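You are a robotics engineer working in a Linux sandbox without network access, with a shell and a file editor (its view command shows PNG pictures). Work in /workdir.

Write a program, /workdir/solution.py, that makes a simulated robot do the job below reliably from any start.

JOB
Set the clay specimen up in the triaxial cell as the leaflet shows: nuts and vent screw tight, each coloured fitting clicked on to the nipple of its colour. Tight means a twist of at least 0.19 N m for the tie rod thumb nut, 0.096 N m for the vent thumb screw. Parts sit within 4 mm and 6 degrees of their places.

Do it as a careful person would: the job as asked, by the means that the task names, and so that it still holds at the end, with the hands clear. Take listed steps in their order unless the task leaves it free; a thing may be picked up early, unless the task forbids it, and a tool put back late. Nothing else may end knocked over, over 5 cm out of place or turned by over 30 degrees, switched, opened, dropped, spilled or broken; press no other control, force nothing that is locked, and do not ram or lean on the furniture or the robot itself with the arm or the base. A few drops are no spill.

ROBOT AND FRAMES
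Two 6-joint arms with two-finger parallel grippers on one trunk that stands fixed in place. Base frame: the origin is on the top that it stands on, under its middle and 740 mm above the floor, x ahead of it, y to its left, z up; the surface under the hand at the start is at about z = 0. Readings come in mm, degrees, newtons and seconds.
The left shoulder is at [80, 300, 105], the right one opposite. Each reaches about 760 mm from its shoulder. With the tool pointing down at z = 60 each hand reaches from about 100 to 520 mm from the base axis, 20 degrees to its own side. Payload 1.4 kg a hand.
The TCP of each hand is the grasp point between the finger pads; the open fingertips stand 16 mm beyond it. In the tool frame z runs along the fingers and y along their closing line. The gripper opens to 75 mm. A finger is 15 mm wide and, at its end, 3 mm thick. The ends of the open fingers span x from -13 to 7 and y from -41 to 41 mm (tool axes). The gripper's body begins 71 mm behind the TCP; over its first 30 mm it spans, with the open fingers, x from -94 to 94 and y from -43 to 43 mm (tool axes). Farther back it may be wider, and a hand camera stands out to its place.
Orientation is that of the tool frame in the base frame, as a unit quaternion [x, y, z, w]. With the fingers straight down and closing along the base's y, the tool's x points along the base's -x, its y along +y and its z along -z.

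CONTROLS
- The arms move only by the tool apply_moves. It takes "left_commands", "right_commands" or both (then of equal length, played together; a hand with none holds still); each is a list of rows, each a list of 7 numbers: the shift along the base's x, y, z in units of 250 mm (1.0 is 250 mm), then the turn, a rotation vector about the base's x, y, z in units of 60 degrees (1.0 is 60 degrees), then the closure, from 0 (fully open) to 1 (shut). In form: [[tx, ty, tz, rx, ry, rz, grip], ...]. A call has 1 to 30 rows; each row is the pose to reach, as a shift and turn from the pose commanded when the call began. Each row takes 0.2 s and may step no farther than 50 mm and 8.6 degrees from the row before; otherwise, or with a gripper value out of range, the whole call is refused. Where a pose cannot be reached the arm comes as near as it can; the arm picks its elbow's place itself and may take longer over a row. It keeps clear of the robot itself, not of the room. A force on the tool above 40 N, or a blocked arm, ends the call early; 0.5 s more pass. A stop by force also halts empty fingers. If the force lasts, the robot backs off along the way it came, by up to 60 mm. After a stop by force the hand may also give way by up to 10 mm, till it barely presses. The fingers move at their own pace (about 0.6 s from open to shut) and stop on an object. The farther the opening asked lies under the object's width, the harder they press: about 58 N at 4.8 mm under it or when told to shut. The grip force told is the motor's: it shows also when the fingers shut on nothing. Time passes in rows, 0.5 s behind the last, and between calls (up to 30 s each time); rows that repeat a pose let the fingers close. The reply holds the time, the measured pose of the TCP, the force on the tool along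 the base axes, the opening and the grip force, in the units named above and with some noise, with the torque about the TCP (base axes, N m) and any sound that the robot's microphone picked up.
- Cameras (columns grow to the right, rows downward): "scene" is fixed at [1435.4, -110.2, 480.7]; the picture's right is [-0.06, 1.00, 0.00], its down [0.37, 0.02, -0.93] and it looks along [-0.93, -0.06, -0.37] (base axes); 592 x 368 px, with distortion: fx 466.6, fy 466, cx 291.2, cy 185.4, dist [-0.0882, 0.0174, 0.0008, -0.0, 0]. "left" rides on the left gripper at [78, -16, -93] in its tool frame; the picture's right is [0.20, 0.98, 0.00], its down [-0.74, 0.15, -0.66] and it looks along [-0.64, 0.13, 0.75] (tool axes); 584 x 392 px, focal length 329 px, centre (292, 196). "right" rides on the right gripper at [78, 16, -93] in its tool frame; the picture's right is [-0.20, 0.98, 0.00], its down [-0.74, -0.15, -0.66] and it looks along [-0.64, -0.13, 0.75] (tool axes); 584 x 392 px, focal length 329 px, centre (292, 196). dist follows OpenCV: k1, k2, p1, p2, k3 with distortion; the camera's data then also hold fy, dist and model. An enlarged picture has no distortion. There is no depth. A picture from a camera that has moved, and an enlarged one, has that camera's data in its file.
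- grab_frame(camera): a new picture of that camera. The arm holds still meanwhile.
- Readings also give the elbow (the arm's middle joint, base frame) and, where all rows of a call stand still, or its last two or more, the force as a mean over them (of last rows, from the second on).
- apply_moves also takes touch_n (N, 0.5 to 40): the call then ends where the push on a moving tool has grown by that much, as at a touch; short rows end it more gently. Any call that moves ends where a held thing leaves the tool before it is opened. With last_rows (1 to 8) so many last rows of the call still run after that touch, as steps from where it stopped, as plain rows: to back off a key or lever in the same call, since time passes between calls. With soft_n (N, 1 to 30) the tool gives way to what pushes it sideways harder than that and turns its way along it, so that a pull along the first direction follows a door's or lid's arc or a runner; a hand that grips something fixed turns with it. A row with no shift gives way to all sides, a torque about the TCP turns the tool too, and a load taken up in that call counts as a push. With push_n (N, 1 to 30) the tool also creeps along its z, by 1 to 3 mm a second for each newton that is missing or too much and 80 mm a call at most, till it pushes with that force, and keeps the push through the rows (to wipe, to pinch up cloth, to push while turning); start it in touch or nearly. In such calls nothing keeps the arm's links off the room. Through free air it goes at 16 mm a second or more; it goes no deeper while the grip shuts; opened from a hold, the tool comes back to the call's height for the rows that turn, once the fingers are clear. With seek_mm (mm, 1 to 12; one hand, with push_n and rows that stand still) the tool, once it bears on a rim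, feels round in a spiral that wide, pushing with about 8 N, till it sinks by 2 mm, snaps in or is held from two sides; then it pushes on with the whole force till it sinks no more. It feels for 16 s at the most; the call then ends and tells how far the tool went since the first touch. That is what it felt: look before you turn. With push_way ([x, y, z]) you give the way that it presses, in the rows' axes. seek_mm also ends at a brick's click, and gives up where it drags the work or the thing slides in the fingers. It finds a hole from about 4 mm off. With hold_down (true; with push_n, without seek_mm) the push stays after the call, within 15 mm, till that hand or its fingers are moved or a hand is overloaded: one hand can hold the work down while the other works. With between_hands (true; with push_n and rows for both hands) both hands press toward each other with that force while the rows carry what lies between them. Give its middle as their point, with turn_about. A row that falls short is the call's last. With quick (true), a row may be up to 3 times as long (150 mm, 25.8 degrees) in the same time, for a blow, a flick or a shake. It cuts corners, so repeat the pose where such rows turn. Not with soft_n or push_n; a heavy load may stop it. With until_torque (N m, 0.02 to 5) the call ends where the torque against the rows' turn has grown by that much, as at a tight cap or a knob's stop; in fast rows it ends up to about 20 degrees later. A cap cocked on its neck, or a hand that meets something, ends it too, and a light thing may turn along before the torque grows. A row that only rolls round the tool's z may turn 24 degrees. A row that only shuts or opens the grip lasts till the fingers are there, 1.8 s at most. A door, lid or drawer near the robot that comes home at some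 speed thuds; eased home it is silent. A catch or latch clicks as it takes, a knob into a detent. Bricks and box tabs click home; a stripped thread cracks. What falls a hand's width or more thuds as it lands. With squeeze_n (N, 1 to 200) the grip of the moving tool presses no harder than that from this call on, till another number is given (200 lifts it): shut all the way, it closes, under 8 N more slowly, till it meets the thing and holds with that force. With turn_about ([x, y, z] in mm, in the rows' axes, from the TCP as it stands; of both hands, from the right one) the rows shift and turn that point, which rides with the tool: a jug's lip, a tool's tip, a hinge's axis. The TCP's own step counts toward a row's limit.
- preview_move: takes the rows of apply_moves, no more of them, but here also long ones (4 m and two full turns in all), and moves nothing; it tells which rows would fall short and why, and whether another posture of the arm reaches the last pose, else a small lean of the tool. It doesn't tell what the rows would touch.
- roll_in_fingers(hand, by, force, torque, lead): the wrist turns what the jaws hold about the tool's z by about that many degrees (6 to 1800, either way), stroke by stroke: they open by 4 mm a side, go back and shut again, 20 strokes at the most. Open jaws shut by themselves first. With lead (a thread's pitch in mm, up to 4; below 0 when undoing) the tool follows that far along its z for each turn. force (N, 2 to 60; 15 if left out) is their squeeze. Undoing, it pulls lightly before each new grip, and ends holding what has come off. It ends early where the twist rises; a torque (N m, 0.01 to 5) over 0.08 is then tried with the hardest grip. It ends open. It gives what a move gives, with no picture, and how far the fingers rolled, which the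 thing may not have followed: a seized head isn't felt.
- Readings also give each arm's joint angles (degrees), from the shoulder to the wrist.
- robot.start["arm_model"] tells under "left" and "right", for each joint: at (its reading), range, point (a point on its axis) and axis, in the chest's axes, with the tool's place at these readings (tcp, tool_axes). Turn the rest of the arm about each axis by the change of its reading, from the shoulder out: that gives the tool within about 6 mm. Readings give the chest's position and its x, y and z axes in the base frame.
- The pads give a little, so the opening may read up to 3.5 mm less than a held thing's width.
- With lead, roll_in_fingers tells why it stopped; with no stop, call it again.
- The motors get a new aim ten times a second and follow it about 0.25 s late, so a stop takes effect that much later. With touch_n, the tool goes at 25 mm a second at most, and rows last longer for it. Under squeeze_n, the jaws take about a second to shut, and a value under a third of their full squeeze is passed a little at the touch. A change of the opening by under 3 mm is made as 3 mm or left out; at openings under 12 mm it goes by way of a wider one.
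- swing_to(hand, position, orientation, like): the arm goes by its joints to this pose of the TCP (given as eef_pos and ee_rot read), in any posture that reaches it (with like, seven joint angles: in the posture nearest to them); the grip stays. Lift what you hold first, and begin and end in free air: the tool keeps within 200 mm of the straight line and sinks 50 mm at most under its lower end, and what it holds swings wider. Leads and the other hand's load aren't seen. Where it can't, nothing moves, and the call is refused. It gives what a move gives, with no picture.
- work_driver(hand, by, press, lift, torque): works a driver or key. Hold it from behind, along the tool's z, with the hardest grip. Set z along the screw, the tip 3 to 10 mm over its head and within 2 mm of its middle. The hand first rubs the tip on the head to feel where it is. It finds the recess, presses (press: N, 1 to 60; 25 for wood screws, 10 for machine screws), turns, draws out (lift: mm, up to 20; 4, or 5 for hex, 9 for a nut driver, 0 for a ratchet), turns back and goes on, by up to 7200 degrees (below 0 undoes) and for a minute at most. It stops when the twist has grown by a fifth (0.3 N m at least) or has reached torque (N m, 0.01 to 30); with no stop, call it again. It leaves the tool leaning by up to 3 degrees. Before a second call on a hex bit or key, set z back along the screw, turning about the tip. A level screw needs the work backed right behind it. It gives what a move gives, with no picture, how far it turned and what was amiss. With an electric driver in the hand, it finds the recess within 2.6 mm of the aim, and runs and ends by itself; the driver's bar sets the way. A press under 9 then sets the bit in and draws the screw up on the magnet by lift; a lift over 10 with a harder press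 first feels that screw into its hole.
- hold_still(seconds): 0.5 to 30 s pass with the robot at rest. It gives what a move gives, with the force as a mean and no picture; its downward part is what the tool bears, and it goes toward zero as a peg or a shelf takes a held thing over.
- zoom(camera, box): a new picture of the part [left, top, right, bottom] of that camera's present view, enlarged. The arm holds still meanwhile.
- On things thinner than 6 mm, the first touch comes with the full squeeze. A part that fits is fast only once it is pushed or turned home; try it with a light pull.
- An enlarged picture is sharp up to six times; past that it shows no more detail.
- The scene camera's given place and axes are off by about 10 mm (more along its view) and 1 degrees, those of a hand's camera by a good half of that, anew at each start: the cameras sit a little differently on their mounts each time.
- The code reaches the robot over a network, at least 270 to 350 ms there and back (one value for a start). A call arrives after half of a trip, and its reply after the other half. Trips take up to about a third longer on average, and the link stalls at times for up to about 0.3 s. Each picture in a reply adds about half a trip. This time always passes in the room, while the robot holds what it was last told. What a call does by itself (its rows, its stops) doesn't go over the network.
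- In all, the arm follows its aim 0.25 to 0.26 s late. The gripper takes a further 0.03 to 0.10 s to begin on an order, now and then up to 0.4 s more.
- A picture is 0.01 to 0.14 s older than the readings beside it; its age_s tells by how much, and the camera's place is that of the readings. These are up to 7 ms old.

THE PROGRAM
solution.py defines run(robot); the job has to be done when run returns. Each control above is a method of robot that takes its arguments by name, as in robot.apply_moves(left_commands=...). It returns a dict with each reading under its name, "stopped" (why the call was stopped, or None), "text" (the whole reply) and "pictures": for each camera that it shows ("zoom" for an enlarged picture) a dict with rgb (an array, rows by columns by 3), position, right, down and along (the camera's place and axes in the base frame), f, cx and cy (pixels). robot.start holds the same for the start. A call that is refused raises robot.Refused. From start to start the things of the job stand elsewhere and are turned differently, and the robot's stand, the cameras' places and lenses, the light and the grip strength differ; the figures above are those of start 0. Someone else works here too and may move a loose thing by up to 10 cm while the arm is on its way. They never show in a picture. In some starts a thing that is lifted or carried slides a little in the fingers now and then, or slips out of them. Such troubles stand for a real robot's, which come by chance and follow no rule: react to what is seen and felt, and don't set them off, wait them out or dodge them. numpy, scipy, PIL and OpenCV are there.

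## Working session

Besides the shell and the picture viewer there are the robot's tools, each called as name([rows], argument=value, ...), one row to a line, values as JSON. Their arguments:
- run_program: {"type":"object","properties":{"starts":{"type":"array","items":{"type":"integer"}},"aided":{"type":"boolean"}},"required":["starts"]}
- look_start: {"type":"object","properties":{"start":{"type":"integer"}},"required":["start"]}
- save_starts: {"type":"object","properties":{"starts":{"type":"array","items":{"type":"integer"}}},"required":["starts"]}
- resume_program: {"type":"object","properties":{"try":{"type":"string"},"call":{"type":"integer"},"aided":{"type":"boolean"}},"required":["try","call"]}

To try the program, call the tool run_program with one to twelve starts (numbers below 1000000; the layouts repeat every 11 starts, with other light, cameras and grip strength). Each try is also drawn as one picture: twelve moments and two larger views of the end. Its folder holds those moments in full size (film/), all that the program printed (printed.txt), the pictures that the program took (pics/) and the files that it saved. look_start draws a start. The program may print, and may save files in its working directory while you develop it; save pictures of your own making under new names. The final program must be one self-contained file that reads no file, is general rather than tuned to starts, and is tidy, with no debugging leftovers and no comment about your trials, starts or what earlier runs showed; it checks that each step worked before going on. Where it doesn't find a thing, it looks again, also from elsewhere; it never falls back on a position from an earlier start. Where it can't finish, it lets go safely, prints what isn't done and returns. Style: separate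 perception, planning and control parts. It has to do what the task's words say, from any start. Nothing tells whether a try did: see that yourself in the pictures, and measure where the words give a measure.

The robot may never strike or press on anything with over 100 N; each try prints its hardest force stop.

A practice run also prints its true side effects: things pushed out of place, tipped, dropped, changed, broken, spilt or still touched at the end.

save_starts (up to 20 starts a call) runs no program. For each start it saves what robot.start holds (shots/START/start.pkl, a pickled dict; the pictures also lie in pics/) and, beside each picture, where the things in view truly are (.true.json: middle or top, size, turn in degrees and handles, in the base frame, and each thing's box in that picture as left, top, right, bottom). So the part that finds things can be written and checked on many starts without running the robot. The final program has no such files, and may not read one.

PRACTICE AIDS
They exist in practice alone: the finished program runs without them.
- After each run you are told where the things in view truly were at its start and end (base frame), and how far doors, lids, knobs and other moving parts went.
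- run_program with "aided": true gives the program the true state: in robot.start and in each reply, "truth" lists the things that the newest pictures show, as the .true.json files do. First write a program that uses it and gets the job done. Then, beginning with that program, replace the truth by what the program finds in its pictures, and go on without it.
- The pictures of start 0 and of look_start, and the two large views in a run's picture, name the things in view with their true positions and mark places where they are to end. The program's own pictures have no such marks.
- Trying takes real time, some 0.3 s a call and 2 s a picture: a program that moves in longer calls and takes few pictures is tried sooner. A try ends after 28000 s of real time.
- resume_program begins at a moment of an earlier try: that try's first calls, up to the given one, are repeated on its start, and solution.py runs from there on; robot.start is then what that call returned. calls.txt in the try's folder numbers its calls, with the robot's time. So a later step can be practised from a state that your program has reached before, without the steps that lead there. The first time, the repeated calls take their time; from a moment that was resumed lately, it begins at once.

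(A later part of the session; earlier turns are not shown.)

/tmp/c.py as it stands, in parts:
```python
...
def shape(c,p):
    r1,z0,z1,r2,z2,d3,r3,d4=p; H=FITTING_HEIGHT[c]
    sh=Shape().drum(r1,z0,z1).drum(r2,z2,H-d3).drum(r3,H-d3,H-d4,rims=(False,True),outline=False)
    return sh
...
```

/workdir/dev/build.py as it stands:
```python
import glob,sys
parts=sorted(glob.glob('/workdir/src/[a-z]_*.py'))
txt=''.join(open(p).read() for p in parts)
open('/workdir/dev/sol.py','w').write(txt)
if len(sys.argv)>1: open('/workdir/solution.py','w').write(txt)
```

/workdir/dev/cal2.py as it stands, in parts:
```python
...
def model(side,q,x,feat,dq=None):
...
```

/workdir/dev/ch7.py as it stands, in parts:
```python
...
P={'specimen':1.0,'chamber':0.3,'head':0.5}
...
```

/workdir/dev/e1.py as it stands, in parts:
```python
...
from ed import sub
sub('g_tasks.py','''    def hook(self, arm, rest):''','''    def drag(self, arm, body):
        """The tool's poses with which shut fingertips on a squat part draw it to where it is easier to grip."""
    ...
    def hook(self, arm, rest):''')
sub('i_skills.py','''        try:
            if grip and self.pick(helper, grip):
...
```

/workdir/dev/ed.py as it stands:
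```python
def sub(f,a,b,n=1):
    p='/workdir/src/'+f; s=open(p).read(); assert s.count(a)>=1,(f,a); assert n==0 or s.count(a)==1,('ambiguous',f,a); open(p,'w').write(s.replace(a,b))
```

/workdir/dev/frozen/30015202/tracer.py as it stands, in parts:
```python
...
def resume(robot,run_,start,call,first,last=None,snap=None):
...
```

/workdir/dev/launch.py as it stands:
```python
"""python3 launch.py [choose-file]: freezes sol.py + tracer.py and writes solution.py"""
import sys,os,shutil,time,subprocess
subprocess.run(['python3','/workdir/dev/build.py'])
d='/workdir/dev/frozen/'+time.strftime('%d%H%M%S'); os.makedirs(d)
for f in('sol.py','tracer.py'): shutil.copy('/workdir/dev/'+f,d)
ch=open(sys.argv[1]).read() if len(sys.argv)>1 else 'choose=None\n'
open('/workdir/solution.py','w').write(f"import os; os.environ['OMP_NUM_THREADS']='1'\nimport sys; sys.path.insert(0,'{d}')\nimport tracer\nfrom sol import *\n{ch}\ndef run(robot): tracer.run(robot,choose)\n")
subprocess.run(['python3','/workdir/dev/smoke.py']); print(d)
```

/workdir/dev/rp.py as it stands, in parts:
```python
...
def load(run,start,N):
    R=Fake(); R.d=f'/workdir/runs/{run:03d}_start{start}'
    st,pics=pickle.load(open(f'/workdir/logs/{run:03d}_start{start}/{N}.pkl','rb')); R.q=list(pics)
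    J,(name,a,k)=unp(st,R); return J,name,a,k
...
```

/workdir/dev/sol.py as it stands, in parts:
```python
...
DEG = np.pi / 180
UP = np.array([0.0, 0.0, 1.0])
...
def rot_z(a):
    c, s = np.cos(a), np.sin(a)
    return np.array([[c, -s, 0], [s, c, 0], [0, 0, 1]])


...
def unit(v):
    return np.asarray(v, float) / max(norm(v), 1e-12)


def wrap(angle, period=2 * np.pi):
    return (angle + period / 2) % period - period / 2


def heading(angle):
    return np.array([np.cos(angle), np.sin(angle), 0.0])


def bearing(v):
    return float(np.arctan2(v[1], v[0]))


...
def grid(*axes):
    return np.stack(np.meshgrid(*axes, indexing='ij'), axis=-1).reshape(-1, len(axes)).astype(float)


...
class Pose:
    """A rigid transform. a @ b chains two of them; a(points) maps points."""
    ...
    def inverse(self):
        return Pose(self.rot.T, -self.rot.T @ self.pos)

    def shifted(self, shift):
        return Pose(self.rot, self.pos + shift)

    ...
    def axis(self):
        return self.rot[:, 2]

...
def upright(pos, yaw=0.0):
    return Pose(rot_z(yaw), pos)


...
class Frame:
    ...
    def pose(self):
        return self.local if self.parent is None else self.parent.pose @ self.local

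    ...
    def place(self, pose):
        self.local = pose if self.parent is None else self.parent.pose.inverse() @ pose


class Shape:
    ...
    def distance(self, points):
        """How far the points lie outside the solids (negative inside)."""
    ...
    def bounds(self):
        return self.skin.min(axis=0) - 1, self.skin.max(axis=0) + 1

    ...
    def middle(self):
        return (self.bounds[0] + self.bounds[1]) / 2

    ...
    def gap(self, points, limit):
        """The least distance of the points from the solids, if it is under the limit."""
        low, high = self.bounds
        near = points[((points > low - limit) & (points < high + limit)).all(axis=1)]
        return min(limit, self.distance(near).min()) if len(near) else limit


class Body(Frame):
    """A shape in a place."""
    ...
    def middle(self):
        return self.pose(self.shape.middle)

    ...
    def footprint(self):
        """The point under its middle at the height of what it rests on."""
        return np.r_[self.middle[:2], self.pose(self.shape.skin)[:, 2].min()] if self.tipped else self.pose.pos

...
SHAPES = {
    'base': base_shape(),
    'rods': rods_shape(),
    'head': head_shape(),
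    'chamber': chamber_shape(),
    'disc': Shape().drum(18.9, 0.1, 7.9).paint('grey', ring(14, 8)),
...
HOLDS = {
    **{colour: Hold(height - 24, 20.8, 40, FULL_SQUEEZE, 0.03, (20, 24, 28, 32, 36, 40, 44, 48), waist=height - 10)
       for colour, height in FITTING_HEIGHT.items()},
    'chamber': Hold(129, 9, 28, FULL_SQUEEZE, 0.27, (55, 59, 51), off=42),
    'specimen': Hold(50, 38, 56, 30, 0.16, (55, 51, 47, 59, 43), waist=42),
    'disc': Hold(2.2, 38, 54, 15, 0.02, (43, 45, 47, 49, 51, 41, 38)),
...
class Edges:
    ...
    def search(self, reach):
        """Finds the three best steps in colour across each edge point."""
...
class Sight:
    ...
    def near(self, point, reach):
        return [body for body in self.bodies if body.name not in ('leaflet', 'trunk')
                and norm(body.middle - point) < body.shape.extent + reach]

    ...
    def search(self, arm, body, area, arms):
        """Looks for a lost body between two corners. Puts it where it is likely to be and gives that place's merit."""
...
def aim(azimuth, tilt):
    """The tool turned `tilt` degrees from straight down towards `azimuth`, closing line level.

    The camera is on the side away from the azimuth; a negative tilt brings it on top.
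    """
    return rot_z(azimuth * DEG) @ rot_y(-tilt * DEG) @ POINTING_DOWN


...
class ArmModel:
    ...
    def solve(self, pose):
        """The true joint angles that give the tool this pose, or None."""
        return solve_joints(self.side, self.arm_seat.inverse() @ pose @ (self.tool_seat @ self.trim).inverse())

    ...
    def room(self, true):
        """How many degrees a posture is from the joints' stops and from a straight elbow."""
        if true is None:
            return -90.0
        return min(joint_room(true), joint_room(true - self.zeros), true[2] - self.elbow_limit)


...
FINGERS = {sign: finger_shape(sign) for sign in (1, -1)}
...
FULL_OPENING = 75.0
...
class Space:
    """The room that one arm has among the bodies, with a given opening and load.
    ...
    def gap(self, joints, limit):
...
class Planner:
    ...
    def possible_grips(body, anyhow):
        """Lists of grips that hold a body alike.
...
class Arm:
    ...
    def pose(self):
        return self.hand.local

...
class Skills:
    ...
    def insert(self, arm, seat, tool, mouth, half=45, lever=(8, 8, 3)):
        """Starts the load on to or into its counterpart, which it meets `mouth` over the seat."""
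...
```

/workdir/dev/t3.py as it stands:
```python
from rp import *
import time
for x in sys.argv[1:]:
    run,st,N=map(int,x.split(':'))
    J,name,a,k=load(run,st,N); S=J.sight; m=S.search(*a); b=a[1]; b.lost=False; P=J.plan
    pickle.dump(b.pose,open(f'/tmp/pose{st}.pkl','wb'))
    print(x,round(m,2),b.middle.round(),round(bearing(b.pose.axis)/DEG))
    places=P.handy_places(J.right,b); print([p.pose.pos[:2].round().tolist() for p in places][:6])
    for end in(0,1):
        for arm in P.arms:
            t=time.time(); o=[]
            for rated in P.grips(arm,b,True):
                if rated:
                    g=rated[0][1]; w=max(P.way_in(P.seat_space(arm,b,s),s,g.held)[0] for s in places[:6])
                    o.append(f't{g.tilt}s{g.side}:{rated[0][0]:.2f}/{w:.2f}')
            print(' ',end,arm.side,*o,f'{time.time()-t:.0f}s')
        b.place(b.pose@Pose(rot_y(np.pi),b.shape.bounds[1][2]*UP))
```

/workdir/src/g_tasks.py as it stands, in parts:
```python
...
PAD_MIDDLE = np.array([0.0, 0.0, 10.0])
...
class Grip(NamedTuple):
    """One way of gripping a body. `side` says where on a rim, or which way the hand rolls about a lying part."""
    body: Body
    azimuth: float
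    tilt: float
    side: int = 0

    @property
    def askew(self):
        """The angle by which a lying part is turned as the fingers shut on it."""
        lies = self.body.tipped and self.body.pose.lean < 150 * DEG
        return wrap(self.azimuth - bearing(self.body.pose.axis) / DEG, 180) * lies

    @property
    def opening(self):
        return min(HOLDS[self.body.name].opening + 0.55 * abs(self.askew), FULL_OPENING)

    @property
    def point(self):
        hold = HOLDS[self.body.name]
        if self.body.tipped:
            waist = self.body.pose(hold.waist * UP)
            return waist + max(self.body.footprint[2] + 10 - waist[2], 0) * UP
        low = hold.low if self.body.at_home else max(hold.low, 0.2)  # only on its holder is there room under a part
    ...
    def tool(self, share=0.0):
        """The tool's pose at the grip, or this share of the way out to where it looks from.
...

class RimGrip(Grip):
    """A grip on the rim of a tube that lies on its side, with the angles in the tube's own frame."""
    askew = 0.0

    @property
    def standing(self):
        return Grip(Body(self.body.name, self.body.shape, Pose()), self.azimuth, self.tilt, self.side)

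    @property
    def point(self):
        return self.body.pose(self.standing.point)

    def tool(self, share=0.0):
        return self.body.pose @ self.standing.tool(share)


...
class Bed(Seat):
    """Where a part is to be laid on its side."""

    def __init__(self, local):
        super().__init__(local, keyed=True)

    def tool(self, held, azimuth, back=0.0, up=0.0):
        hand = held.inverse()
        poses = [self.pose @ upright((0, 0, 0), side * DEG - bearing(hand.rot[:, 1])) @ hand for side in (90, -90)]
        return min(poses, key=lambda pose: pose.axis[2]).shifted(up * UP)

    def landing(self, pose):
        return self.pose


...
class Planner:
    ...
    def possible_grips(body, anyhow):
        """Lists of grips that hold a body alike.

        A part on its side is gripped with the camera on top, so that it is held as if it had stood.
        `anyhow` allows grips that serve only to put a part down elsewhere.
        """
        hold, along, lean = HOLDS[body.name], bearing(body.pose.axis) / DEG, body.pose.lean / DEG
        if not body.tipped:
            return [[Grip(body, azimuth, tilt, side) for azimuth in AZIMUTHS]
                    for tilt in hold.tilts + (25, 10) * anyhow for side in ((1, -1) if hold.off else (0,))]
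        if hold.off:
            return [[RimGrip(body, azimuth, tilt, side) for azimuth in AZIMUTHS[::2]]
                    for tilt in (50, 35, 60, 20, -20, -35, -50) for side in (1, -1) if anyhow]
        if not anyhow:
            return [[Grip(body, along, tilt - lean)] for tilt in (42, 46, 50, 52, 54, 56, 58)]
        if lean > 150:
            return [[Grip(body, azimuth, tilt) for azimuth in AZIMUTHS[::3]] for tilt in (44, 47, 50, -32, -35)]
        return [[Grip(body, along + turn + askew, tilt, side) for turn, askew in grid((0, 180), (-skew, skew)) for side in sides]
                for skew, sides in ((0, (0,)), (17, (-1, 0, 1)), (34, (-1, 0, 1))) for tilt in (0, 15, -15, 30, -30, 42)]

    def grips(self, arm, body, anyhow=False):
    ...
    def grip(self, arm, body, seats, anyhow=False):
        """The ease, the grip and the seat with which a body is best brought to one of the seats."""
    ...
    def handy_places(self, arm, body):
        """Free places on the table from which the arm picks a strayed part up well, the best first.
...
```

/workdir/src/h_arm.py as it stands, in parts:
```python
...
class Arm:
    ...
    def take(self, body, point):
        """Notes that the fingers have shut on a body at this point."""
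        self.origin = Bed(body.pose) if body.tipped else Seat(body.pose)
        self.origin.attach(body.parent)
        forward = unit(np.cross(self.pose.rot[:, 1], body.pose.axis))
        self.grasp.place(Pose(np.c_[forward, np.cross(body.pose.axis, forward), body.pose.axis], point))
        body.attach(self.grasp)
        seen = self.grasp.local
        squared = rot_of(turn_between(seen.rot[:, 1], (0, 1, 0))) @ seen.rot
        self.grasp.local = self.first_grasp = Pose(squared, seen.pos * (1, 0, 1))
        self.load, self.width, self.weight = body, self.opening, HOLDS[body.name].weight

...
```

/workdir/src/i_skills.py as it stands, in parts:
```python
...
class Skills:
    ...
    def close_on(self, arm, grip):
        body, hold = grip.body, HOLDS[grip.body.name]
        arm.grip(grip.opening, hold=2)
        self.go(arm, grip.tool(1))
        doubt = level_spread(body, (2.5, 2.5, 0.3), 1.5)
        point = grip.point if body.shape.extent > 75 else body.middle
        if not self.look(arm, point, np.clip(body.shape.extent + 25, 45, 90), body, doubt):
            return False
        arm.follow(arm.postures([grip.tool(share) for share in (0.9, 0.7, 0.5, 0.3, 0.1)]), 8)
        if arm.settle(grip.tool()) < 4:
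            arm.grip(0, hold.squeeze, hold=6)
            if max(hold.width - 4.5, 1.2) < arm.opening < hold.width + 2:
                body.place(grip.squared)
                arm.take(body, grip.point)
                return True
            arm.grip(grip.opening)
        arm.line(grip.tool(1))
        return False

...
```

```bash
cd /workdir; python3 - <<'EOF'
import sys; sys.path.insert(0,'/workdir/dev')
from ed import sub
sub('g_tasks.py',"        return self.body.pose @ self.standing.tool(share)\n","        return self.body.pose @ self.standing.tool() @ Pose(None, -42 * share * UP)\n")
EOF
python3 dev/build.py; cd dev; sed -i 's/m=S.search(\*a); b=a\[1\];/b=a[1]; m=0; b.place(pickle.load(open(f"\/tmp\/pose{st}.pkl","rb")));/' t3.py; timeout 560 python3 t3.py 76:396:17 76:399:63 76:401:57; cd ..;  for s in 396 399 401; do grep -A1 -E "chamber slipped" logs/076_start$s/log.txt | grep '##'; done; cat dev/ch3.py; grep -A8 "yellow slipped" logs/076_start397/log.txt | cut -c1-150
```

```text
76:396:17 0 [ 554. -211.   45.] 47
[[405.0, 85.0], [360.0, 115.0], [315.0, 145.0], [270.0, 175.0], [225.0, 205.0], [165.0, 220.0]]
  0 left 0s
  0 right 0s
  1 left 0s
  1 right t-50s1:0.68/0.61 t-50s-1:0.57/0.55 0s
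76:399:63 0 [385. 156.  45.] -63
[[420.0, 130.0], [375.0, 160.0], [330.0, 190.0], [480.0, 70.0], [525.0, 40.0], [570.0, -5.0]]
  0 left 0s
  0 right t50s1:0.58/1.00 t60s1:0.70/1.00 t-20s-1:0.09/0.02 t-35s-1:0.50/0.25 t-50s-1:0.72/0.47 1s
  1 left t50s1:0.23/1.00 t50s-1:0.34/1.00 t35s1:0.21/1.00 t35s-1:0.41/1.00 t60s1:0.09/1.00 t60s-1:0.27/1.00 t20s1:0.09/1.00 t20s-1:0.34/1.00 t-20s1:0.39/0.42 t-20s-1:0.52/0.44 t-35s1:0.72/0.67 t-35s-1:0.71/0.67 t-50s1:0.84/0.63 t-50s-1:0.86/0.64 2s
  1 right 0s
76:401:57 0 [453. 136.  46.] -67
[[375.0, 145.0], [420.0, 115.0], [330.0, 175.0], [600.0, -35.0], [555.0, 10.0], [510.0, 55.0]]
  0 left 0s
  0 right t50s1:0.62/1.00 t60s1:0.70/1.00 t-20s-1:0.40/0.04 t-35s-1:0.62/0.22 t-50s-1:0.71/0.53 1s
  1 left t50s1:0.12/1.00 t50s-1:0.44/0.99 t35s1:0.04/1.00 t35s-1:0.48/0.99 t60s1:0.05/1.00 t60s-1:0.41/1.00 t20s-1:0.36/0.99 t-20s1:0.62/0.43 t-20s-1:0.48/0.42 t-35s1:0.73/0.67 t-35s-1:0.71/0.66 t-50s1:0.84/0.63 t-50s-1:0.86/0.63 2s
  1 right 0s
## park('chamber',) try1 t363 c204 real547
## set_chamber() try1 t1019 c663 real1320
## set_chamber() try1 t920 c588 real1146
choose=None
def drag(s,arm,body):
    path=s.plan.drag(arm,body); log=tracer.log
    arm.grip(0); s.go(arm,raised(path[0],12,36)); s.look(arm,path[0](CORNER),70)
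    arm.line(raised(path[0],0,6),8); arm.settle(raised(path[0],0,4)); arm.press(path[0],2)
    d=(path[-1].pos-path[0].pos)/250
    for rows in ([[0]*6+[1]]*12,[[*(d*k/20),0,0,0,1] for k in range(1,21)]):
        r=arm.call(arm.robot.apply_moves,right_commands=rows,push_n=10,push_way=[0,0,-1])
        log(r['right_eef_pos'],r['right_ft_force'],r['right_joint angles'],r['stopped'])
    raise KeyboardInterrupt
Skills.drag=drag
def go(robot,c):
    try: tracer.resume(robot,68,384,702,'the head')
    except KeyboardInterrupt: pass
tracer.run=go
  !!! the yellow slipped out of the fingers connect>go>travel>follow>play>play>pause>feel_load 
## connect('yellow',) try1 t282 c153 real589
  access left yellow 0.99
  access right yellow 0.99
  at r[255.3 -85.3 133.5] miss[-0.9 -0.4  0.6] c156 w74.9 
  search#12 c170 0.72 [0.83] 7s yellow[  0.5 -12.8  10.3]64
  at l[349.6 298.6 295.1] miss[-0.4 -1.5  0.1] c171 w74.9 
  HANDY
  at r[278.8 -74.9 164.3] miss[-1.7  0.1 -2.5] c173 w74.9 
```

```bash
cd /workdir/dev; cat > t5.py <<'EOF'
from rp import *
J,name,a,k=load(76,397,12); J.sight.search(*a); b=a[1]; P=J.plan
print(b.middle.round(),round(bearing(b.pose.axis)/DEG),round(b.pose.lean/DEG),{x.name:round(x.shape.gap(x.pose.inverse()(b.pose(b.shape.skin)),50)) for x in J.sight.near(b.middle,60)})
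def blockers(arm,q,opening):
    if Space(arm.model,[b],opening,by_hand=[None,b]).gap(q,25)<3: return 'table'
    return {x.name:round(g) for x in J.sight.bodies if (g:=Space(arm.model,[x],opening,by_hand=[None,b]).gap(q,25))<3}
for arm in P.arms:
  for gl in P.possible_grips(b,True):
    for g in gl:
        qs=[arm.model.solve(g.tool(s)) for s in(0,1)]; r=min(round(arm.model.room(q)) for q in qs)
        if r>1 and g.side==0 and g.tilt in(0,30,-30): print(arm.side[0],g.tilt,round(wrap(g.azimuth,360)),round(g.askew),blockers(arm,qs[0],g.opening),end='; ')
im=cv2.imread('/workdir/runs/076_start397/film.png')[600:,:640]; cv2.imwrite('/workdir/v/a.png',im)
EOF
timeout 200 python3 t5.py
```

```text
[375.   8.  10.] -128 91 {'base': 0, 'rods': 43, 'tray': 31, 'yellow': 0}
l 0 -128 0 {'base': -11, 'rods': -26}; l 0 -128 0 {'base': -11, 'rods': -26}; l 0 52 0 {'base': -11}; l 0 52 0 {'base': -11}; l 30 -128 0 {'base': -10, 'rods': -5}; l 30 -128 0 {'base': -10, 'rods': -5}; l 30 52 0 {'base': -10, 'rods': -22}; l 30 52 0 {'base': -10, 'rods': -22}; l -30 -128 0 {'base': -11, 'rods': -6, 'nut': 2}; l -30 -128 0 {'base': -11, 'rods': -6, 'nut': 2}; l -30 52 0 {'base': -11}; l -30 52 0 {'base': -11}; l 0 -145 -17 {'base': -11, 'rods': -27}; l 0 -111 17 {'base': -11, 'rods': -20}; l 0 35 -17 {'base': -11}; l 0 69 17 {'base': -11}; l 30 -111 17 {'base': -11, 'rods': -1}; l 30 35 -17 {'base': -11, 'rods': -22}; l -30 -145 -17 {'base': -11, 'rods': -1, 'nut': -4}; l -30 69 17 {'base': -11}; l 0 -162 -34 {'base': -11, 'rods': -21}; l 0 -94 34 {'base': -11, 'rods': -24}; l 0 18 -34 {'base': -11, 'rods': -1, 'blue': 2}; l 30 -94 34 {'base': -11}; l 30 18 -34 {'base': -11, 'rods': -16}; l -30 -162 -34 {'base': -11, 'tray': 2, 'nut': 2}; r 0 52 0 {'base': -11}; r 0 52 0 {'base': -11}; r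 30 52 0 {'base': -10, 'rods': -4}; r 30 52 0 {'base': -10, 'rods': -4}; r 0 35 -17 {'base': -11}; r 0 69 17 {'base': -11}; r 30 35 -17 {'base': -11, 'rods': -1}; r 30 69 17 {'base': -11, 'rods': -17}; r 0 18 -34 {'base': -11, 'rods': -1, 'blue': 2}; r 0 86 34 {'base': -11}; r 30 18 -34 {'base': -11, 'rods': -1}; r 30 86 34 {'base': -11, 'rods': -31}; 
```

```bash
cd /workdir; python3 - <<'EOF'
import glob,re,collections
C=collections.Counter(); S=collections.Counter(); per=collections.Counter(); n=0; L=[]
for f in sorted(glob.glob('logs/0[5-9]*_start*/log.txt')):
    t=open(f).read().splitlines()
    if not any('survey' in l for l in t): continue
    n+=1; ev=[]
    for i,l in enumerate(t):
        m=re.match(r'  close_on (.*?) az.* True',l)
        if m: C[m[1]]+=1
        m=re.match(r'  !!! the (.*?) (slipped out|has slid far)',l)
        if m and 'DROPPED' not in t[i-1]: S[m[1],m[2][:5]]+=1; ev.append(m[1]+('~' if 'far' in m[2] else ''))
    if ev: L.append(f[5:17]+':'+','.join(ev))
print(n,dict(C)); print(dict(S)); print(' '.join(L))
EOF
```

```text
96 {'chamber': 134, 'specimen': 131, 'pad': 129, 'rest': 115, 'disc': 152, 'red': 78, 'head': 58, 'washer': 128, 'nut': 122, 'vent screw': 39, 'ram': 38, 'blue': 70, 'yellow': 66}
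{('nut', 'slipp'): 3, ('specimen', 'slipp'): 8, ('washer', 'has s'): 1, ('head', 'slipp'): 2, ('chamber', 'slipp'): 6, ('blue', 'has s'): 1, ('red', 'has s'): 1, ('yellow', 'has s'): 1, ('pad', 'slipp'): 1, ('ram', 'slipp'): 1, ('yellow', 'slipp'): 1, ('disc', 'slipp'): 1}
064_start341:nut 064_start348:specimen 064_start349:washer~ 064_start351:specimen 065_start352:head,nut 065_start354:specimen 065_start360:chamber 065_start362:specimen 068_start374:specimen,specimen 068_start376:blue~ 068_start379:nut 068_start382:specimen,chamber,head 072_start100:chamber 072_start100:red~ 075_start385:chamber 075_start390:specimen 076_start392:yellow~,chamber,pad 076_start395:ram 076_start397:yellow 076_start398:disc 076_start401:chamber
```

```bash
cd /workdir; cat > /tmp/e3.py <<'EOF'
import sys; sys.path.insert(0,'/workdir/dev')
from ed import sub
sub('g_tasks.py','''    @property
    def opening(self):
        return min(HOLDS[self.body.name].opening + 0.55 * abs(self.askew), FULL_OPENING)
''','''    @property
    def width(self):
        return HOLDS[self.body.name].width

    @property
    def opening(self):
        hold = HOLDS[self.body.name]
        return min(self.width + hold.opening - hold.width + 0.55 * abs(self.askew), FULL_OPENING)
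''')
sub('g_tasks.py','''class RimGrip(Grip):
''','''class EndGrip(Grip):
    """A grip on the two ends of a short part that lies along something. `side` moves it off the part's axis."""
    askew = 0.0

    @property
    def width(self):
        return self.body.shape.bounds[1][2]

    @property
    def point(self):
        middle = self.body.middle + 5 * self.side * heading(self.azimuth * DEG)
        return middle + max(self.body.footprint[2] + 10 - middle[2], 0) * UP

    def tool(self, share=0.0):
        return Pose(aim(self.azimuth, self.tilt), self.point + 45 * share * UP) @ Pose(None, -PAD_MIDDLE)


class RimGrip(Grip):
''')
sub('g_tasks.py','''        poses = [self.pose @ upright((0, 0, 0), side * DEG - bearing(hand.rot[:, 1])) @ hand for side in (90, -90)]
        return min(poses, key=lambda pose: pose.axis[2]).shifted(up * UP)
''','''        return (self.pose @ Pose(rot_z(bearing(-self.pose.rot[2]) - bearing(hand.axis))) @ hand).shifted(up * UP)
''')
sub('g_tasks.py','''    """Where a part is to be laid on its side."""''','''    """Where a part is to be laid on its side, rolled so that the hand is above it."""''')
sub('g_tasks.py','''        return [[Grip(body, along + turn + askew, tilt, side) for turn, askew in grid((0, 180), (-skew, skew)) for side in sides]
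                for skew, sides in ((0, (0,)), (17, (-1, 0, 1)), (34, (-1, 0, 1))) for tilt in (0, 15, -15, 30, -30, 42)]
''','''        tilts, sides = (0, 15, -15, 30, -30, 42), (-1, 0, 1)
        across = [[Grip(body, along + turn + askew, tilt, side) for turn in (0, 180) for askew in {-skew, skew}
                   for side in (sides if skew else (0,))] for skew in (0, 17, 34) for tilt in tilts]
        lengthwise = [EndGrip(body, along + turn, tilt, side) for turn in (90, -90) for tilt in tilts for side in sides]
        return across + [lengthwise] if lengthwise[0].width < 56 else across
''')
sub('i_skills.py',"if max(hold.width - 4.5, 1.2) < arm.opening < hold.width + 2:","if max(grip.width - 4.5, 1.2) < arm.opening < grip.width + 2:")
sub('h_arm.py','''        forward = unit(np.cross(self.pose.rot[:, 1], body.pose.axis))
        self.grasp.place(Pose(np.c_[forward, np.cross(body.pose.axis, forward), body.pose.axis], point))
''','''        closing = self.pose.rot[:, 1]
        upward = body.pose.axis if abs(body.pose.axis @ closing) < 0.7 else UP
        forward = unit(np.cross(closing, upward))
        self.grasp.place(Pose(np.c_[forward, np.cross(upward, forward), upward], point))
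''')
EOF
python3 /tmp/e3.py; python3 dev/build.py; cd dev; cat > t5.py <<'EOF'
from rp import *
J,name,a,k=load(76,397,12); J.sight.search(*a); b=a[1]; P=J.plan
places=P.handy_places(J.right,b)
for arm in P.arms:
    e,g,p=P.grip(arm,b,places,True); print(arm.side,e,g and (type(g).__name__,g[1:],g.opening,p.pose.pos.round(),p.tool(g.held,0).axis.round(2)))
EOF
timeout 300 python3 t5.py; cat > ch8.py <<'EOF'
choose=None
R={396:(204,'setting the chamber aside','setting the specimen aside'),399:(663,'the chamber','the chamber'),401:(588,'the chamber','the chamber'),397:(153,'the yellow fitting','the yellow fitting')}
def go(robot,c):
    call,a,b=R[tracer.START]; tracer.resume(robot,76,tracer.START,call,a,b)
tracer.run=go
EOF
cd ..; python3 dev/launch.py dev/ch8.py
```

```text
left 0.05329023606322113 ('EndGrip', (-38.33096836597926, 42, -1), np.float64(70.2), array([ 220., -103.,   10.]), array([-0.01, -0.  , -1.  ]))
right 0.23576994965954368 ('EndGrip', (-218.33096836597926, 0, 1), np.float64(70.2), array([ 220., -103.,   10.]), array([-0.01, -0.  , -1.  ]))
/workdir/dev/frozen/30030200Traceback (most recent call last):
  File "/workdir/dev/smoke.py", line 8, in <module>
    solution.run(R()); print('SMOKE FAILED')
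    ~~~~~~~~~~~~^^^^^
  File "/workdir/solution.py", line 11, in run
    def run(robot): tracer.run(robot,choose)
                    ~~~~~~~~~~^^^^^^^^^^^^^^
  File "/workdir/solution.py", line 8, in go
    call,a,b=R[tracer.START]; tracer.resume(robot,76,tracer.START,call,a,b)
             ~^^^^^^^^^^^^^^
KeyError: 1
```

resume_program(try="076_start401", call=588)

```text
start 401: the program ran to its end; ended at 1248 s after 191 calls; force stops 0; side effects: none; picture: runs/077_start401/film.png
truly, at the start (base frame, mm): triaxial cell base middle [421.0, -128.0, 99.0], turned 131.0 degrees; porous disc middle [762.0, -256.0, 20.0], turned 133.0 degrees; porous disc middle [714.0, -205.0, 20.0], turned 133.0 degrees; triaxial specimen middle [589.0, 15.0, 38.0], turned 127.0 degrees; loading pad middle [667.0, -154.0, 24.0], turned 133.0 degrees; cell chamber middle [569.0, -240.0, 71.0], turned 134.0 degrees; cell head middle [663.0, -366.0, 18.0], turned 135.0 degrees; tie rod washer middle [317.0, 29.0, 19.0], turned 144.0 degrees; loading ram middle [128.0, 81.0, 53.0], turned 144.0 degrees; tie rod thumb nut middle [275.0, -27.0, 16.0], turned 144.0 degrees; tie rod thumb nut middle [227.0, 8.0, 16.0], turned 144.0 degrees; tie rod thumb nut middle [178.0, 44.0, 16.0], turned 144.0 degrees; vent thumb screw middle [170.0, 137.0, 35.0], turned 144.0 degrees; cell line coupler middle [444.0, 171.0, 17.0], turned 120.0 degrees; back line coupler middle [428.0, 120.0, 17.0], turned 149.0 degrees; pore pressure sensor middle [389.0, 59.0, 25.0], turned 164.0 degrees
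truly, at the end (base frame, mm): triaxial cell base middle [421.0, -128.0, 99.0], turned 131.0 degrees; porous disc middle [401.0, -146.0, 126.0], turned 129.0 degrees; porous disc middle [400.0, -146.0, 42.0], turned 132.0 degrees; triaxial specimen middle [400.0, -146.0, 84.0], turned 95.0 degrees; loading pad middle [400.0, -146.0, 138.0], turned 102.0 degrees; cell chamber middle [399.0, -146.0, 93.0], turned -125.0 degrees; cell head middle [663.0, -366.0, 18.0], turned 135.0 degrees; tie rod washer middle [317.0, 29.0, 19.0], turned 144.0 degrees; loading ram middle [128.0, 81.0, 53.0], turned 144.0 degrees; tie rod thumb nut middle [275.0, -27.0, 16.0], turned 144.0 degrees; tie rod thumb nut middle [227.0, 8.0, 16.0], turned 144.0 degrees; tie rod thumb nut middle [178.0, 44.0, 16.0], turned 144.0 degrees; vent thumb screw middle [170.0, 137.0, 35.0], turned 144.0 degrees; cell line coupler middle [511.0, -119.0, 44.0], turned 37.0 degrees; back line coupler middle [477.0, -80.0, 44.0], turned 71.0 degrees; pore pressure sensor middle [443.0, -40.0, 52.0], turned 146.0 degrees
```

resume_program(try="076_start397", call=153)

```text
start 397: the program ran to its end; ended at 472 s after 111 calls; force stops 0; side effects: none; picture: runs/078_start397/film.png
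truly, at the start (base frame, mm): triaxial cell base middle [415.0, -95.0, 99.0], turned 145.0 degrees; porous disc middle [787.0, -209.0, 20.0], turned 143.0 degrees; porous disc middle [731.0, -167.0, 20.0], turned 143.0 degrees; triaxial specimen middle [572.0, -151.0, 38.0], turned 125.0 degrees; loading pad middle [674.0, -125.0, 24.0], turned 143.0 degrees; cell chamber middle [501.0, -281.0, 71.0], turned 145.0 degrees; cell head middle [666.0, -387.0, 18.0], turned 167.0 degrees; loading ram middle [110.0, 66.0, 53.0], turned 153.0 degrees; tie rod thumb nut middle [272.0, -17.0, 16.0], turned 153.0 degrees; tie rod thumb nut middle [219.0, 10.0, 16.0], turned 153.0 degrees; tie rod thumb nut middle [165.0, 38.0, 16.0], turned 153.0 degrees; vent thumb screw middle [142.0, 128.0, 35.0], turned 153.0 degrees; cell line coupler middle [318.0, 226.0, 17.0], turned 124.0 degrees; back line coupler middle [432.0, 111.0, 17.0], turned 152.0 degrees; pore pressure sensor middle [330.0, 132.0, 25.0], turned 168.0 degrees; leaflet middle [441.0, -508.0, 133.0], turned 126.0 degrees
truly, at the end (base frame, mm): triaxial cell base middle [415.0, -95.0, 99.0], turned 145.0 degrees; porous disc middle [787.0, -209.0, 20.0], turned 143.0 degrees; porous disc middle [731.0, -167.0, 20.0], turned 143.0 degrees; triaxial specimen middle [572.0, -151.0, 38.0], turned 125.0 degrees; loading pad middle [674.0, -125.0, 24.0], turned 143.0 degrees; cell chamber middle [501.0, -281.0, 71.0], turned 145.0 degrees; cell head middle [666.0, -387.0, 18.0], turned 167.0 degrees; tie rod washer middle [303.0, 44.0, 19.0], turned 153.0 degrees; tie rod washer middle [250.0, 72.0, 19.0], turned 153.0 degrees; tie rod washer middle [197.0, 99.0, 19.0], turned 153.0 degrees; loading ram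 middle [109.0, 66.0, 53.0], turned 152.0 degrees; tie rod thumb nut middle [271.0, -18.0, 16.0], turned 153.0 degrees; tie rod thumb nut middle [218.0, 10.0, 16.0], turned 153.0 degrees; tie rod thumb nut middle [164.0, 37.0, 16.0], turned 153.0 degrees; vent thumb screw middle [141.0, 128.0, 35.0], turned 152.0 degrees; cell line coupler middle [500.0, -64.0, 44.0], turned 51.0 degrees
```

resume_program(try="076_start396", call=204)

```text
start 396: the program ran to its end; ended at 3818 s after 1541 calls; force stops 0; side effects: none; picture: runs/079_start396/film.png
truly, at the start (base frame, mm): triaxial cell base middle [466.0, -96.0, 99.0], turned 136.0 degrees; porous disc middle [789.0, -250.0, 20.0], turned 145.0 degrees; porous disc middle [732.0, -209.0, 20.0], turned 145.0 degrees; triaxial specimen middle [587.0, -209.0, 38.0], turned 117.0 degrees; loading pad middle [675.0, -169.0, 24.0], turned 145.0 degrees; cell chamber middle [508.0, -280.0, 71.0], turned 135.0 degrees; cell head middle [676.0, -386.0, 18.0], turned 129.0 degrees; loading ram middle [81.0, 65.0, 53.0], turned 146.0 degrees; tie rod thumb nut middle [232.0, -38.0, 16.0], turned 146.0 degrees; tie rod thumb nut middle [182.0, -4.0, 16.0], turned 146.0 degrees; tie rod thumb nut middle [133.0, 30.0, 16.0], turned 146.0 degrees; vent thumb screw middle [121.0, 123.0, 35.0], turned 146.0 degrees; cell line coupler middle [354.0, 198.0, 17.0], turned 131.0 degrees; back line coupler middle [445.0, 121.0, 17.0], turned 154.0 degrees; pore pressure sensor middle [304.0, 159.0, 25.0], turned 124.0 degrees; leaflet middle [481.0, -502.0, 133.0], turned 136.0 degrees
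truly, at the end (base frame, mm): triaxial cell base middle [466.0, -96.0, 99.0], turned 136.0 degrees; porous disc middle [789.0, -250.0, 20.0], turned 145.0 degrees; porous disc middle [732.0, -209.0, 20.0], turned 145.0 degrees; triaxial specimen middle [610.0, -250.0, 38.0], turned 94.0 degrees; loading pad middle [675.0, -169.0, 24.0], turned 145.0 degrees; cell chamber middle [606.0, -153.0, 44.0], turned 142.0 degrees; cell head middle [676.0, -386.0, 18.0], turned 129.0 degrees; loading ram middle [81.0, 65.0, 53.0], turned 146.0 degrees; tie rod thumb nut middle [232.0, -38.0, 16.0], turned 146.0 degrees; tie rod thumb nut middle [182.0, -4.0, 16.0], turned 146.0 degrees; tie rod thumb nut middle [133.0, 30.0, 16.0], turned 146.0 degrees; vent thumb screw middle [121.0, 123.0, 35.0], turned 146.0 degrees; cell line coupler middle [555.0, -78.0, 44.0], turned 136.0 degrees; back line coupler middle [518.0, -42.0, 44.0], turned 160.0 degrees; pore pressure sensor middle [480.0, -7.0, 52.0], turned 118.0 degrees; fittings rack middle [177.0, 42.0, 19.0], turned 146.0 degrees
crash
```

```bash
cd /workdir; cut -c1-200 logs/077_start401/log.txt | head -42; echo; echo ==== 397; cut -c1-200 logs/078_start397/log.txt | head -45
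```

```text
## set_chamber() try0 t0 c0 real0
  at r[248.1 -83.8 210.7] miss[-1.2 -2.5  5.9] c3 w75.0 
  search#1 c17 0.64 [0.94] 24s chamber[69.7 18.5 45.3]77
  at l[369.4 208.5  74.7] miss[ 1.4 -1.8 -0. ] c19 w28.3 
  look#2 c22 True [0.76] 1s hand[-0.2 -0.3 -0.6][-0.3 -0.4  0.2] chamber[-1.4  0.2 -0.4]180
  settle 3.0 .4 0.0,0.3,-2.5 -0.3,-0.4,-2.6 -0.6,-0.6,-2.7 -1.2,-2.2,-1.6
  shut 4.4 miss[-0.7 -1.6 -1.5] F56.1
  close_on chamber az168 t-35 False
  at l[349.7 298.1 290.5] miss[-0.4 -2.4 -5.1] c32 w28.3 
  HANDY
  at r[279.  -78.2 163.5] miss[ 0.6 -1.2  5.8] c34 w75.0 
  search#3 c48 0.65 [0.94] 26s chamber[-58.5 106.6   0.1]-177
  at r[494.9  35.8 111.4] miss[-1.6  2.3  4. ] c50 w27.6 
  look#4 c53 True [0.87] 1s hand[ 0.1 -0.1  0.4][-0.4  0.3 -0.1] chamber[-3.2  1.1 -0.7]-0
  settle 0.7 -0.8,-0.0,-0.3 1.8,0.6,0.2 1.7,0.7,0.3 0.3,0.6,-0.2
  shut 6.8 miss[0.6 0.7 0. ] F55.7
  close_on chamber az36 t60 True
  in_hand#5 c60  [] 0s grasp[0. 0. 0.][0. 0. 0.]
  at r[336.6 154.2 163.6] miss[ 2.2 -3.7 -2.2] c62 w6.8 
  in_hand#6 c62  [] 0s grasp[0. 0. 0.][0. 0. 0.]
  settle 0.8 1.0,-0.1,0.9 0.8,-0.3,0.8 -0.1,0.3,0.8
  press 1.5 miss[1.1 1.8 2.1] F[-1.3  0.3 -1. ] tilt60/60 -0.6,-0.1,0.2 0.3,0.5,-0.7 0.7,1.2,0.3 0.7,1.4,1.5 1.1,2.0,2.3
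  press 0 miss[0.9 1.5 1.2] F[-0.4 -1.8 -0.7] tilt60/60 
  released chamber at [375.9 146.5   0. ] off[0.9 1.5 0. ] t1066
  HANDY
  at r[279.2  34.1 154.4] miss[-0.6  0.2  0. ] c77 w75.0 
  search#7 c91 0.67 [0.94] 22s chamber[ 2.4 -1.   0. ]-24
  at r[331.4 145.9 202.3] miss[2.1 1.1 2. ] c93 w27.6 
  look#8 c96 True [0.79] 1s hand[ 1.4 -0.2 -0.5][ 0.1 -0.3 -1.4] chamber[-1.2  0.  -0.2]0
  settle 1.0 0.7,-1.1,-0.7 0.1,-0.9,-0.6 0.1,-0.9,-0.9 -0.4,-0.3,-0.9
  shut 7.0 miss[ 0.8 -0.3 -0.3] F56.4
  close_on chamber az60 t59 True
  in_hand#9 c103  [] 0s grasp[0. 0. 0.][0. 0. 0.]
  at r[ 368.9 -112.   359.5] miss[0.6 2.8 3.6] c104 w7.0 
  at l[395.2  70.6 239.2] miss[ 2.2 -2.4 -2.2] c106 w75.0 
  place_hand#10 c108  [0.86] 0s hand[ 2.4  1.3 -2.3][-0.7  0.5  0. ]
  settle 1.1 .7 -1.6,-0.9,1.1 -1.7,-1.4,-1.6 -2.0,-1.6,-2.2 0.5,-0.8,-0.6
  look#11 c117 True [0.94] 1s hand[-1.  -1.  -0.7][-0.2  0.  -0. ] grasp[ 2.3 -2.1  1.5][-0.5 -1.6 -0.5]
  settle 0.8 1.1,-1.3,1.3 1.0,-1.3,0.7 0.1,0.0,0.8
  look#12 c147 True [0.87] 1s hand[1.4 0.6 0.7][ 0.3 -0.3  0.3] grasp[-1.5 -0.7  1.5][-0.3  0.4 -0.2]
  FEEL False miss[-3.4  0.7 -0.3] after -0.9,-0.6,-1.4 0.3,-0.2,0.4 -0.1,-0.4,0.5 -0.7,-0.9,0.5 0.3,-0.4,-0.4 0.8,1.7,-0.9 0.3,0.9,-1.4 0.5,0.4,-0.3 0.0,0.2,0.3 -1.2,-0.8,1.4 -2.5,-1.7,-1.0 -0.6,-0.4,
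  look#13 c172 True [0.93] 1s hand[-0.4 -0.7 -0. ][ 0.   0.3 -0.1] grasp[-0.8 -1.4 -1.2][ 0.2 -0.9 -1.1]

==== 397
## connect('yellow',) try0 t0 c0 real0
  at r[ 348.7 -299.5  295.4] miss[-1.1  0.5  0.4] c3 w0.0 
  at l[312.3  90.2 116. ] miss[ 0.7 -1.4  0.1] c4 w74.9 
  search#1 c18 0.62 [0.82] 12s yellow[  0.4 -13.2  10.3]65
  at l[353.6 297.  292.9] miss[ 0.7 -3.1 -2.1] c20 w74.9 
  at r[373.3   9.5  68.3] miss[ 2.1 -0.5  3.4] c21 w70.1 
  look#2 c24 True [0.94] 1s hand[-0.1 -0.8 -0.8][ 0.8  1.6 -0.4] yellow[-0.5  1.  -0.6]114
  settle 0.8 0.8,-0.4,1.6 0.7,-0.7,0.4 0.7,-0.7,0.4 -0.3,-0.2,-0.7
  shut 49.2 miss[-0.3 -0.2 -1.4] F56.7
  close_on yellow az-218 t0 True
  in_hand#3 c32  [] 0s grasp[ 0.7 -0.9  0. ][-0.3  0.3  0.6]
  at r[287.8 130.   41.5] miss[-2.1 -1.2 -1. ] c35 w49.2 
  in_hand#4 c36  [] 0s grasp[ 0.   0.1 -0. ][ 0.2 -0.2  0.1]
  settle 0.7 0.2 -0.6,0.4,-1.5 -0.6,0.3,-1.6 -0.3,-0.0,-1.3 -0.1,0.3,-0.6
  press 1.5 miss[ 0.3 -0.3  1.3] F[1.4 1.7 3. ] tilt1/1 0.0,0.5,1.1 0.3,0.2,0.6 0.5,-0.4,0.8 0.5,-0.4,1.8 0.4,-0.5,2.5
  press 0 miss[ 0.3 -0.4  0.6] F[-2.3 -4.3 -1. ] tilt1/1 
  released yellow at [270.2 114.8  10.5] off[0. 0. 0.] t373
  at r[ 348.7 -299.4  295.6] miss[-1.2  0.6  0.6] c52 w67.2 
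  HANDY
  at l[204.9 117.9 133.7] miss[ 2.3 -2.3  1. ] c54 w74.9 
  search#5 c68 0.78 [0.93] 8s yellow[ 3.6 -2.2  0. ]-2
  at l[299.1 147.6  62.3] miss[-1.7 -1.5 -1.9] c70 w40.1 
  look#6 c73 True [0.93] 1s hand[ 4.4 -0.5 -0.8][ 0.1 -0.4  0.4] yellow[-0.4  0.3 -0.1]-11
  settle 0.9 0.2,-1.4,-0.5 0.1,-0.4,-0.8
  shut 19.7 miss[ 0.  -0.4 -1.1] F56.8
  close_on yellow az54 t-33.60442861535334 True
  in_hand#7 c79  [] 0s grasp[-0.3 -0.1 -0.8][ 0.9 -0.7 -0.2]
  at l[412.8   3.5 104.5] miss[ 1.1  1.  -0.7] c81 w19.7 
  in_hand#8 c82  [] 0s grasp[-0.1 -0.1 -0. ][-0.2 -0.1 -0. ]
  look#9 c88 True [0.81] 1s hand[-0.1 -0.2  0.2][-0.4 -0.2 -0.1] grasp[-0.6  0.4 -0. ][ 0.8  1.  -0. ]
  insert 0.1,0.0,-2.0 -0.4,-0.6,-0.8 -0.5,-0.5,-1.1 0.1,-0.4,-0.2 0.1,-0.5,-0.1 0.2,-0.6,0.1 -0.1,-0.3,-0.3 0.6,0.3,0.4 0.6,-0.0,0.4 -0.1,0.4,-0.9 -0.1,0.4,0.2 0.2,0.2,0.5 0.3,-0.3,1.1 -0.7,0.6,-0.1
  descend -0.2,0.5,-0.2 -0.0,0.3,0.0
  press 10 miss[-0.2 -1.9  0.5] F[-1.9  1.1  9.4] tilt57/56 
  press 10 miss[ 0.5 -1.8  0.6] F[-1.3  0.5  9.4] tilt57/56 
  call105 t459 heard: snap
  press 0 miss[-0.8  0.1 -0.2] F[-2.2  1.7  0.6] tilt56/56 
  press -3 miss[-0.9  0.9 -0.8] F[-1.   2.5 -2.7] tilt56/56 
  press 0 miss[-0.4  0.2  0. ] F[-1.3  0.7  2.9] tilt56/56 
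  released yellow at [417.8  -3.1  26.5] off[-0.4  0.2 -0. ] t467
  at l[351.5 297.7 294.9] miss[ 1.7 -2.6  0.1] c111 w33.6 
## end t472 c111 real174 cpu32
```

```bash
cd /workdir; cut -c1-190 logs/079_start396/log.txt | head -45
```

```text
## park('chamber',) try0 t0 c0 real0
  at r[ 302.6 -236.6   85.2] miss[ 0.8 -1.1  1.1] c2 w74.9 
  search#1 c16 0.47 [0.88] 28s chamber[90.3 -2.5 45.2]44
  at r[ 431.4 -271.9  121.2] miss[-2.4  2.5 -1.5] c18 w74.9 
  search#2 c32 0.54 [0.85] 23s chamber[ 0.3 -0.1  0. ]175
  at r[ 478.4 -262.   106.3] miss[-1.4  1.2  0.1] c34 w27.8 
  look#3 c37 True [0.83] 1s hand[ 0.4 -0.8  0.6][0.1 0.1 0.2] chamber[-0.9 -0.3 -0.2]1
  settle 1.6 0.4,2.9 -1.1,0.7,-1.5 0.3,0.7,-1.2 0.3,0.8,-1.5 0.2,0.6,-1.4
  shut 0.0 miss[ 0.3  0.7 -1.5] F44.2
  close_on chamber az-24 t-50 False
  HANDY
  at r[ 348.4 -199.8  159.6] miss[1.  0.3 3.7] c49 w74.9 
  search#4 c63 0.54 [0.92] 25s chamber[-89.4 -79.   -0.2]179
  at r[ 468.6 -220.2   90.8] miss[-2.1  0.9 -1.9] c65 w28.1 
  look#5 c68 True [0.74] 1s hand[ 0.6 -1.2 -0.5][0.1 0.  0.2] chamber[-0.8 -0.7 -0.2]170
  settle 0.9 0.2,-0.2,0.8
  shut 0.0 miss[-0.4 -0.3 -3. ] F44.6
  close_on chamber az0 t-50 False
  HANDY
  at r[ 359.8 -184.4  157.3] miss[ 1.4  0.8 -0.1] c78 w74.9 
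  search#6 c92 0.53 [0.93] 24s chamber[-83.6 -87.2   0.9]9
  at r[ 500.1 -219.8  104.1] miss[-2.3  1.3 -1.5] c94 w28.1 
  look#7 c97 True [0.79] 1s hand[ 1.7 -1.1  0.2][0.1 0.1 0.3] chamber[ 0.2 -1.2 -0.2]2
  settle 6.0 7 -11.4,2.3,-17.0 -7.7,1.2,-12.7 -3.9,0.5,-8.1 -2.1,1.0,-5.6
  close_on chamber az-24 t-50 False
  HANDY
  at r[ 309.3 -189.9  193.8] miss[0.4 0.1 1.4] c107 w74.9 
  search#8 c121 0.57 [0.93] 22s chamber[14.3 31.9  1.2]179
  at r[ 522.  -199.9  105.8] miss[-1.3 -1.5 -0.7] c123 w27.8 
  look#9 c126 True [0.8] 1s hand[ 1.9 -3.  -0.6][0.  0.1 0.1] chamber[ 1.  -1.8 -0.3]-2
  settle 4.3 .1,0.4 -1.1,-0.1,0.5 -0.7,0.2,-0.3 1.3,0.9,-1.3 1.0,1.0,-4.1
  close_on chamber az156 t-50 False
  HANDY
  !!! the chamber could not be gripped park>fetch 
## park('chamber',) try1 t626 c133 real272
  at r[ 521.7 -198.3  106.8] miss[-0.7 -0.   1. ] c136 w27.8 
  look#10 c139 True [0.77] 4s hand[ 1.5 -1.1 -0.4][0.1 0.  0.3] chamber[16.7 18.2 -0.9]2
  settle 0.6 0.4,-0.5,3.7 0.6,0.0,-0.1
  shut 0.0 miss[-0.1  0.8 -2.5] F44.8
  close_on chamber az156 t-50 False
  HANDY
  at r[ 345.8 -159.7  194.6] miss[0.5 0.3 1.6] c150 w74.9 
  search#11 c164 0.5 [0.93] 21s chamber[-82.6 -85.4   1.1]-0
  at l[666.  -16.4  89.2] miss[ 0.7  2.  -1.6] c166 w27.8 
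  look#12 c169 True [0.8] 1s hand[ 2.6 -2.2  0.6][-0.4 -0.1  0.2] chamber[ 0.1 -0.4 -0.8]-0
```

```bash
cd /workdir; grep -A14 "^def finger_shape" src/*.py | cut -d- -f2- | cut -c1-150; cd dev; cat > t6.py <<'EOF'
from tools import *
b=Body('chamber',SHAPES['chamber'],Pose())
for t in(60,50,35,20,-20,-35,-50):
    o=[]
    for up in(0,4,8,12):
        g=Grip(b,0,t,1); T=g.tool().shifted(up*UP)
        gap=min(b.shape.distance((T@Pose(None,(0,s*14,0)))(FINGERS[s].skin)).min() for s in FINGERS)
        gap2=min(b.shape.distance((T@Pose(None,(0,s*3.5,0)))(FINGERS[s].skin)).min() for s in FINGERS)
        o.append(f'up{up}: open{gap:.1f} shut{gap2:.1f} depth{142-T(FINGERS[1].skin)[:,2].min():.0f}')
    print(t,*o)
EOF
python3 t6.py
```

```text
src/f_hand.py:def finger_shape(sign):
    """One finger in the tool's axes, with its pad at y = 0."""
    named = dict(tip=(6.2, -0.36, 15.4), heel=(-6.1, -0.24, 14.7), tip_back=(6.2, 2.82, 15.4),
                 heel_back=(-6.1, 2.82, 14.7), front=(6.7, 2.73, -46.8), rear=(-47.2, 1.6, -31.8),
                 rear_back=(-47.7, 12.8, -31.8), bend=(6.1, 7.7, -11.6), rib=(6.1, 20.4, -41.8))
    at = {name: np.multiply(point, (1, sign, 1)) for name, point in named.items()}
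    root = np.multiply([(7, 3, -62), (7, 26, -62), (7, 26, -50), (-60, 26, -50), (-60, 3, -62), (-60, 26, -62)],
                       (1, sign, 1))
    shape = Shape().block([point for name, point in at.items() if name != 'rib'])
    shape.block([at['bend'], at['front'], at['rear'], at['rear_back'], *root])
    for a, b in (('tip', 'front'), ('heel', 'rear'), ('tip', 'heel'), ('tip_back', 'bend'),
                 ('bend', 'rib'), ('tip', 'tip_back')):
        trim = unit(at[b] - at[a]) * (1.5 if norm(at[b] - at[a]) > 8 else 0.7)
        shape.lines.append((at[a] + trim, at[b] - trim))
    tail = [(x, y * sign, z) for x, z in ((-48, -32), (-60, -62), (-93, -53), (-93, -62)) for y in (8, 25)]
60 up0: open3.4 shut-2.0 depth13 up4: open5.3 shut-0.2 depth9 up8: open8.4 shut-0.2 depth5 up12: open10.6 shut0.1 depth1
50 up0: open6.4 shut-1.4 depth13 up4: open8.6 shut-0.0 depth9 up8: open10.3 shut0.0 depth5 up12: open10.6 shut0.1 depth1
35 up0: open9.1 shut-0.9 depth13 up4: open9.1 shut-0.9 depth9 up8: open9.5 shut-0.1 depth5 up12: open10.6 shut0.1 depth1
20 up0: open7.5 shut-1.4 depth13 up4: open8.5 shut-1.4 depth9 up8: open8.6 shut-0.2 depth5 up12: open9.4 shut0.1 depth1
-20 up0: open-1.0 shut-2.9 depth17 up4: open-1.0 shut-2.9 depth13 up8: open0.0 shut-2.5 depth9 up12: open3.9 shut-1.5 depth5
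-35 up0: open-1.6 shut-3.0 depth19 up4: open-1.6 shut-3.0 depth15 up8: open-1.6 shut-3.0 depth11 up12: open-1.6 shut-3.0 depth7
-50 up0: open-2.3 shut-2.8 depth45 up4: open-1.0 shut-2.8 depth41 up8: open-1.0 shut-2.8 depth37 up12: open-1.0 shut-2.8 depth33
```

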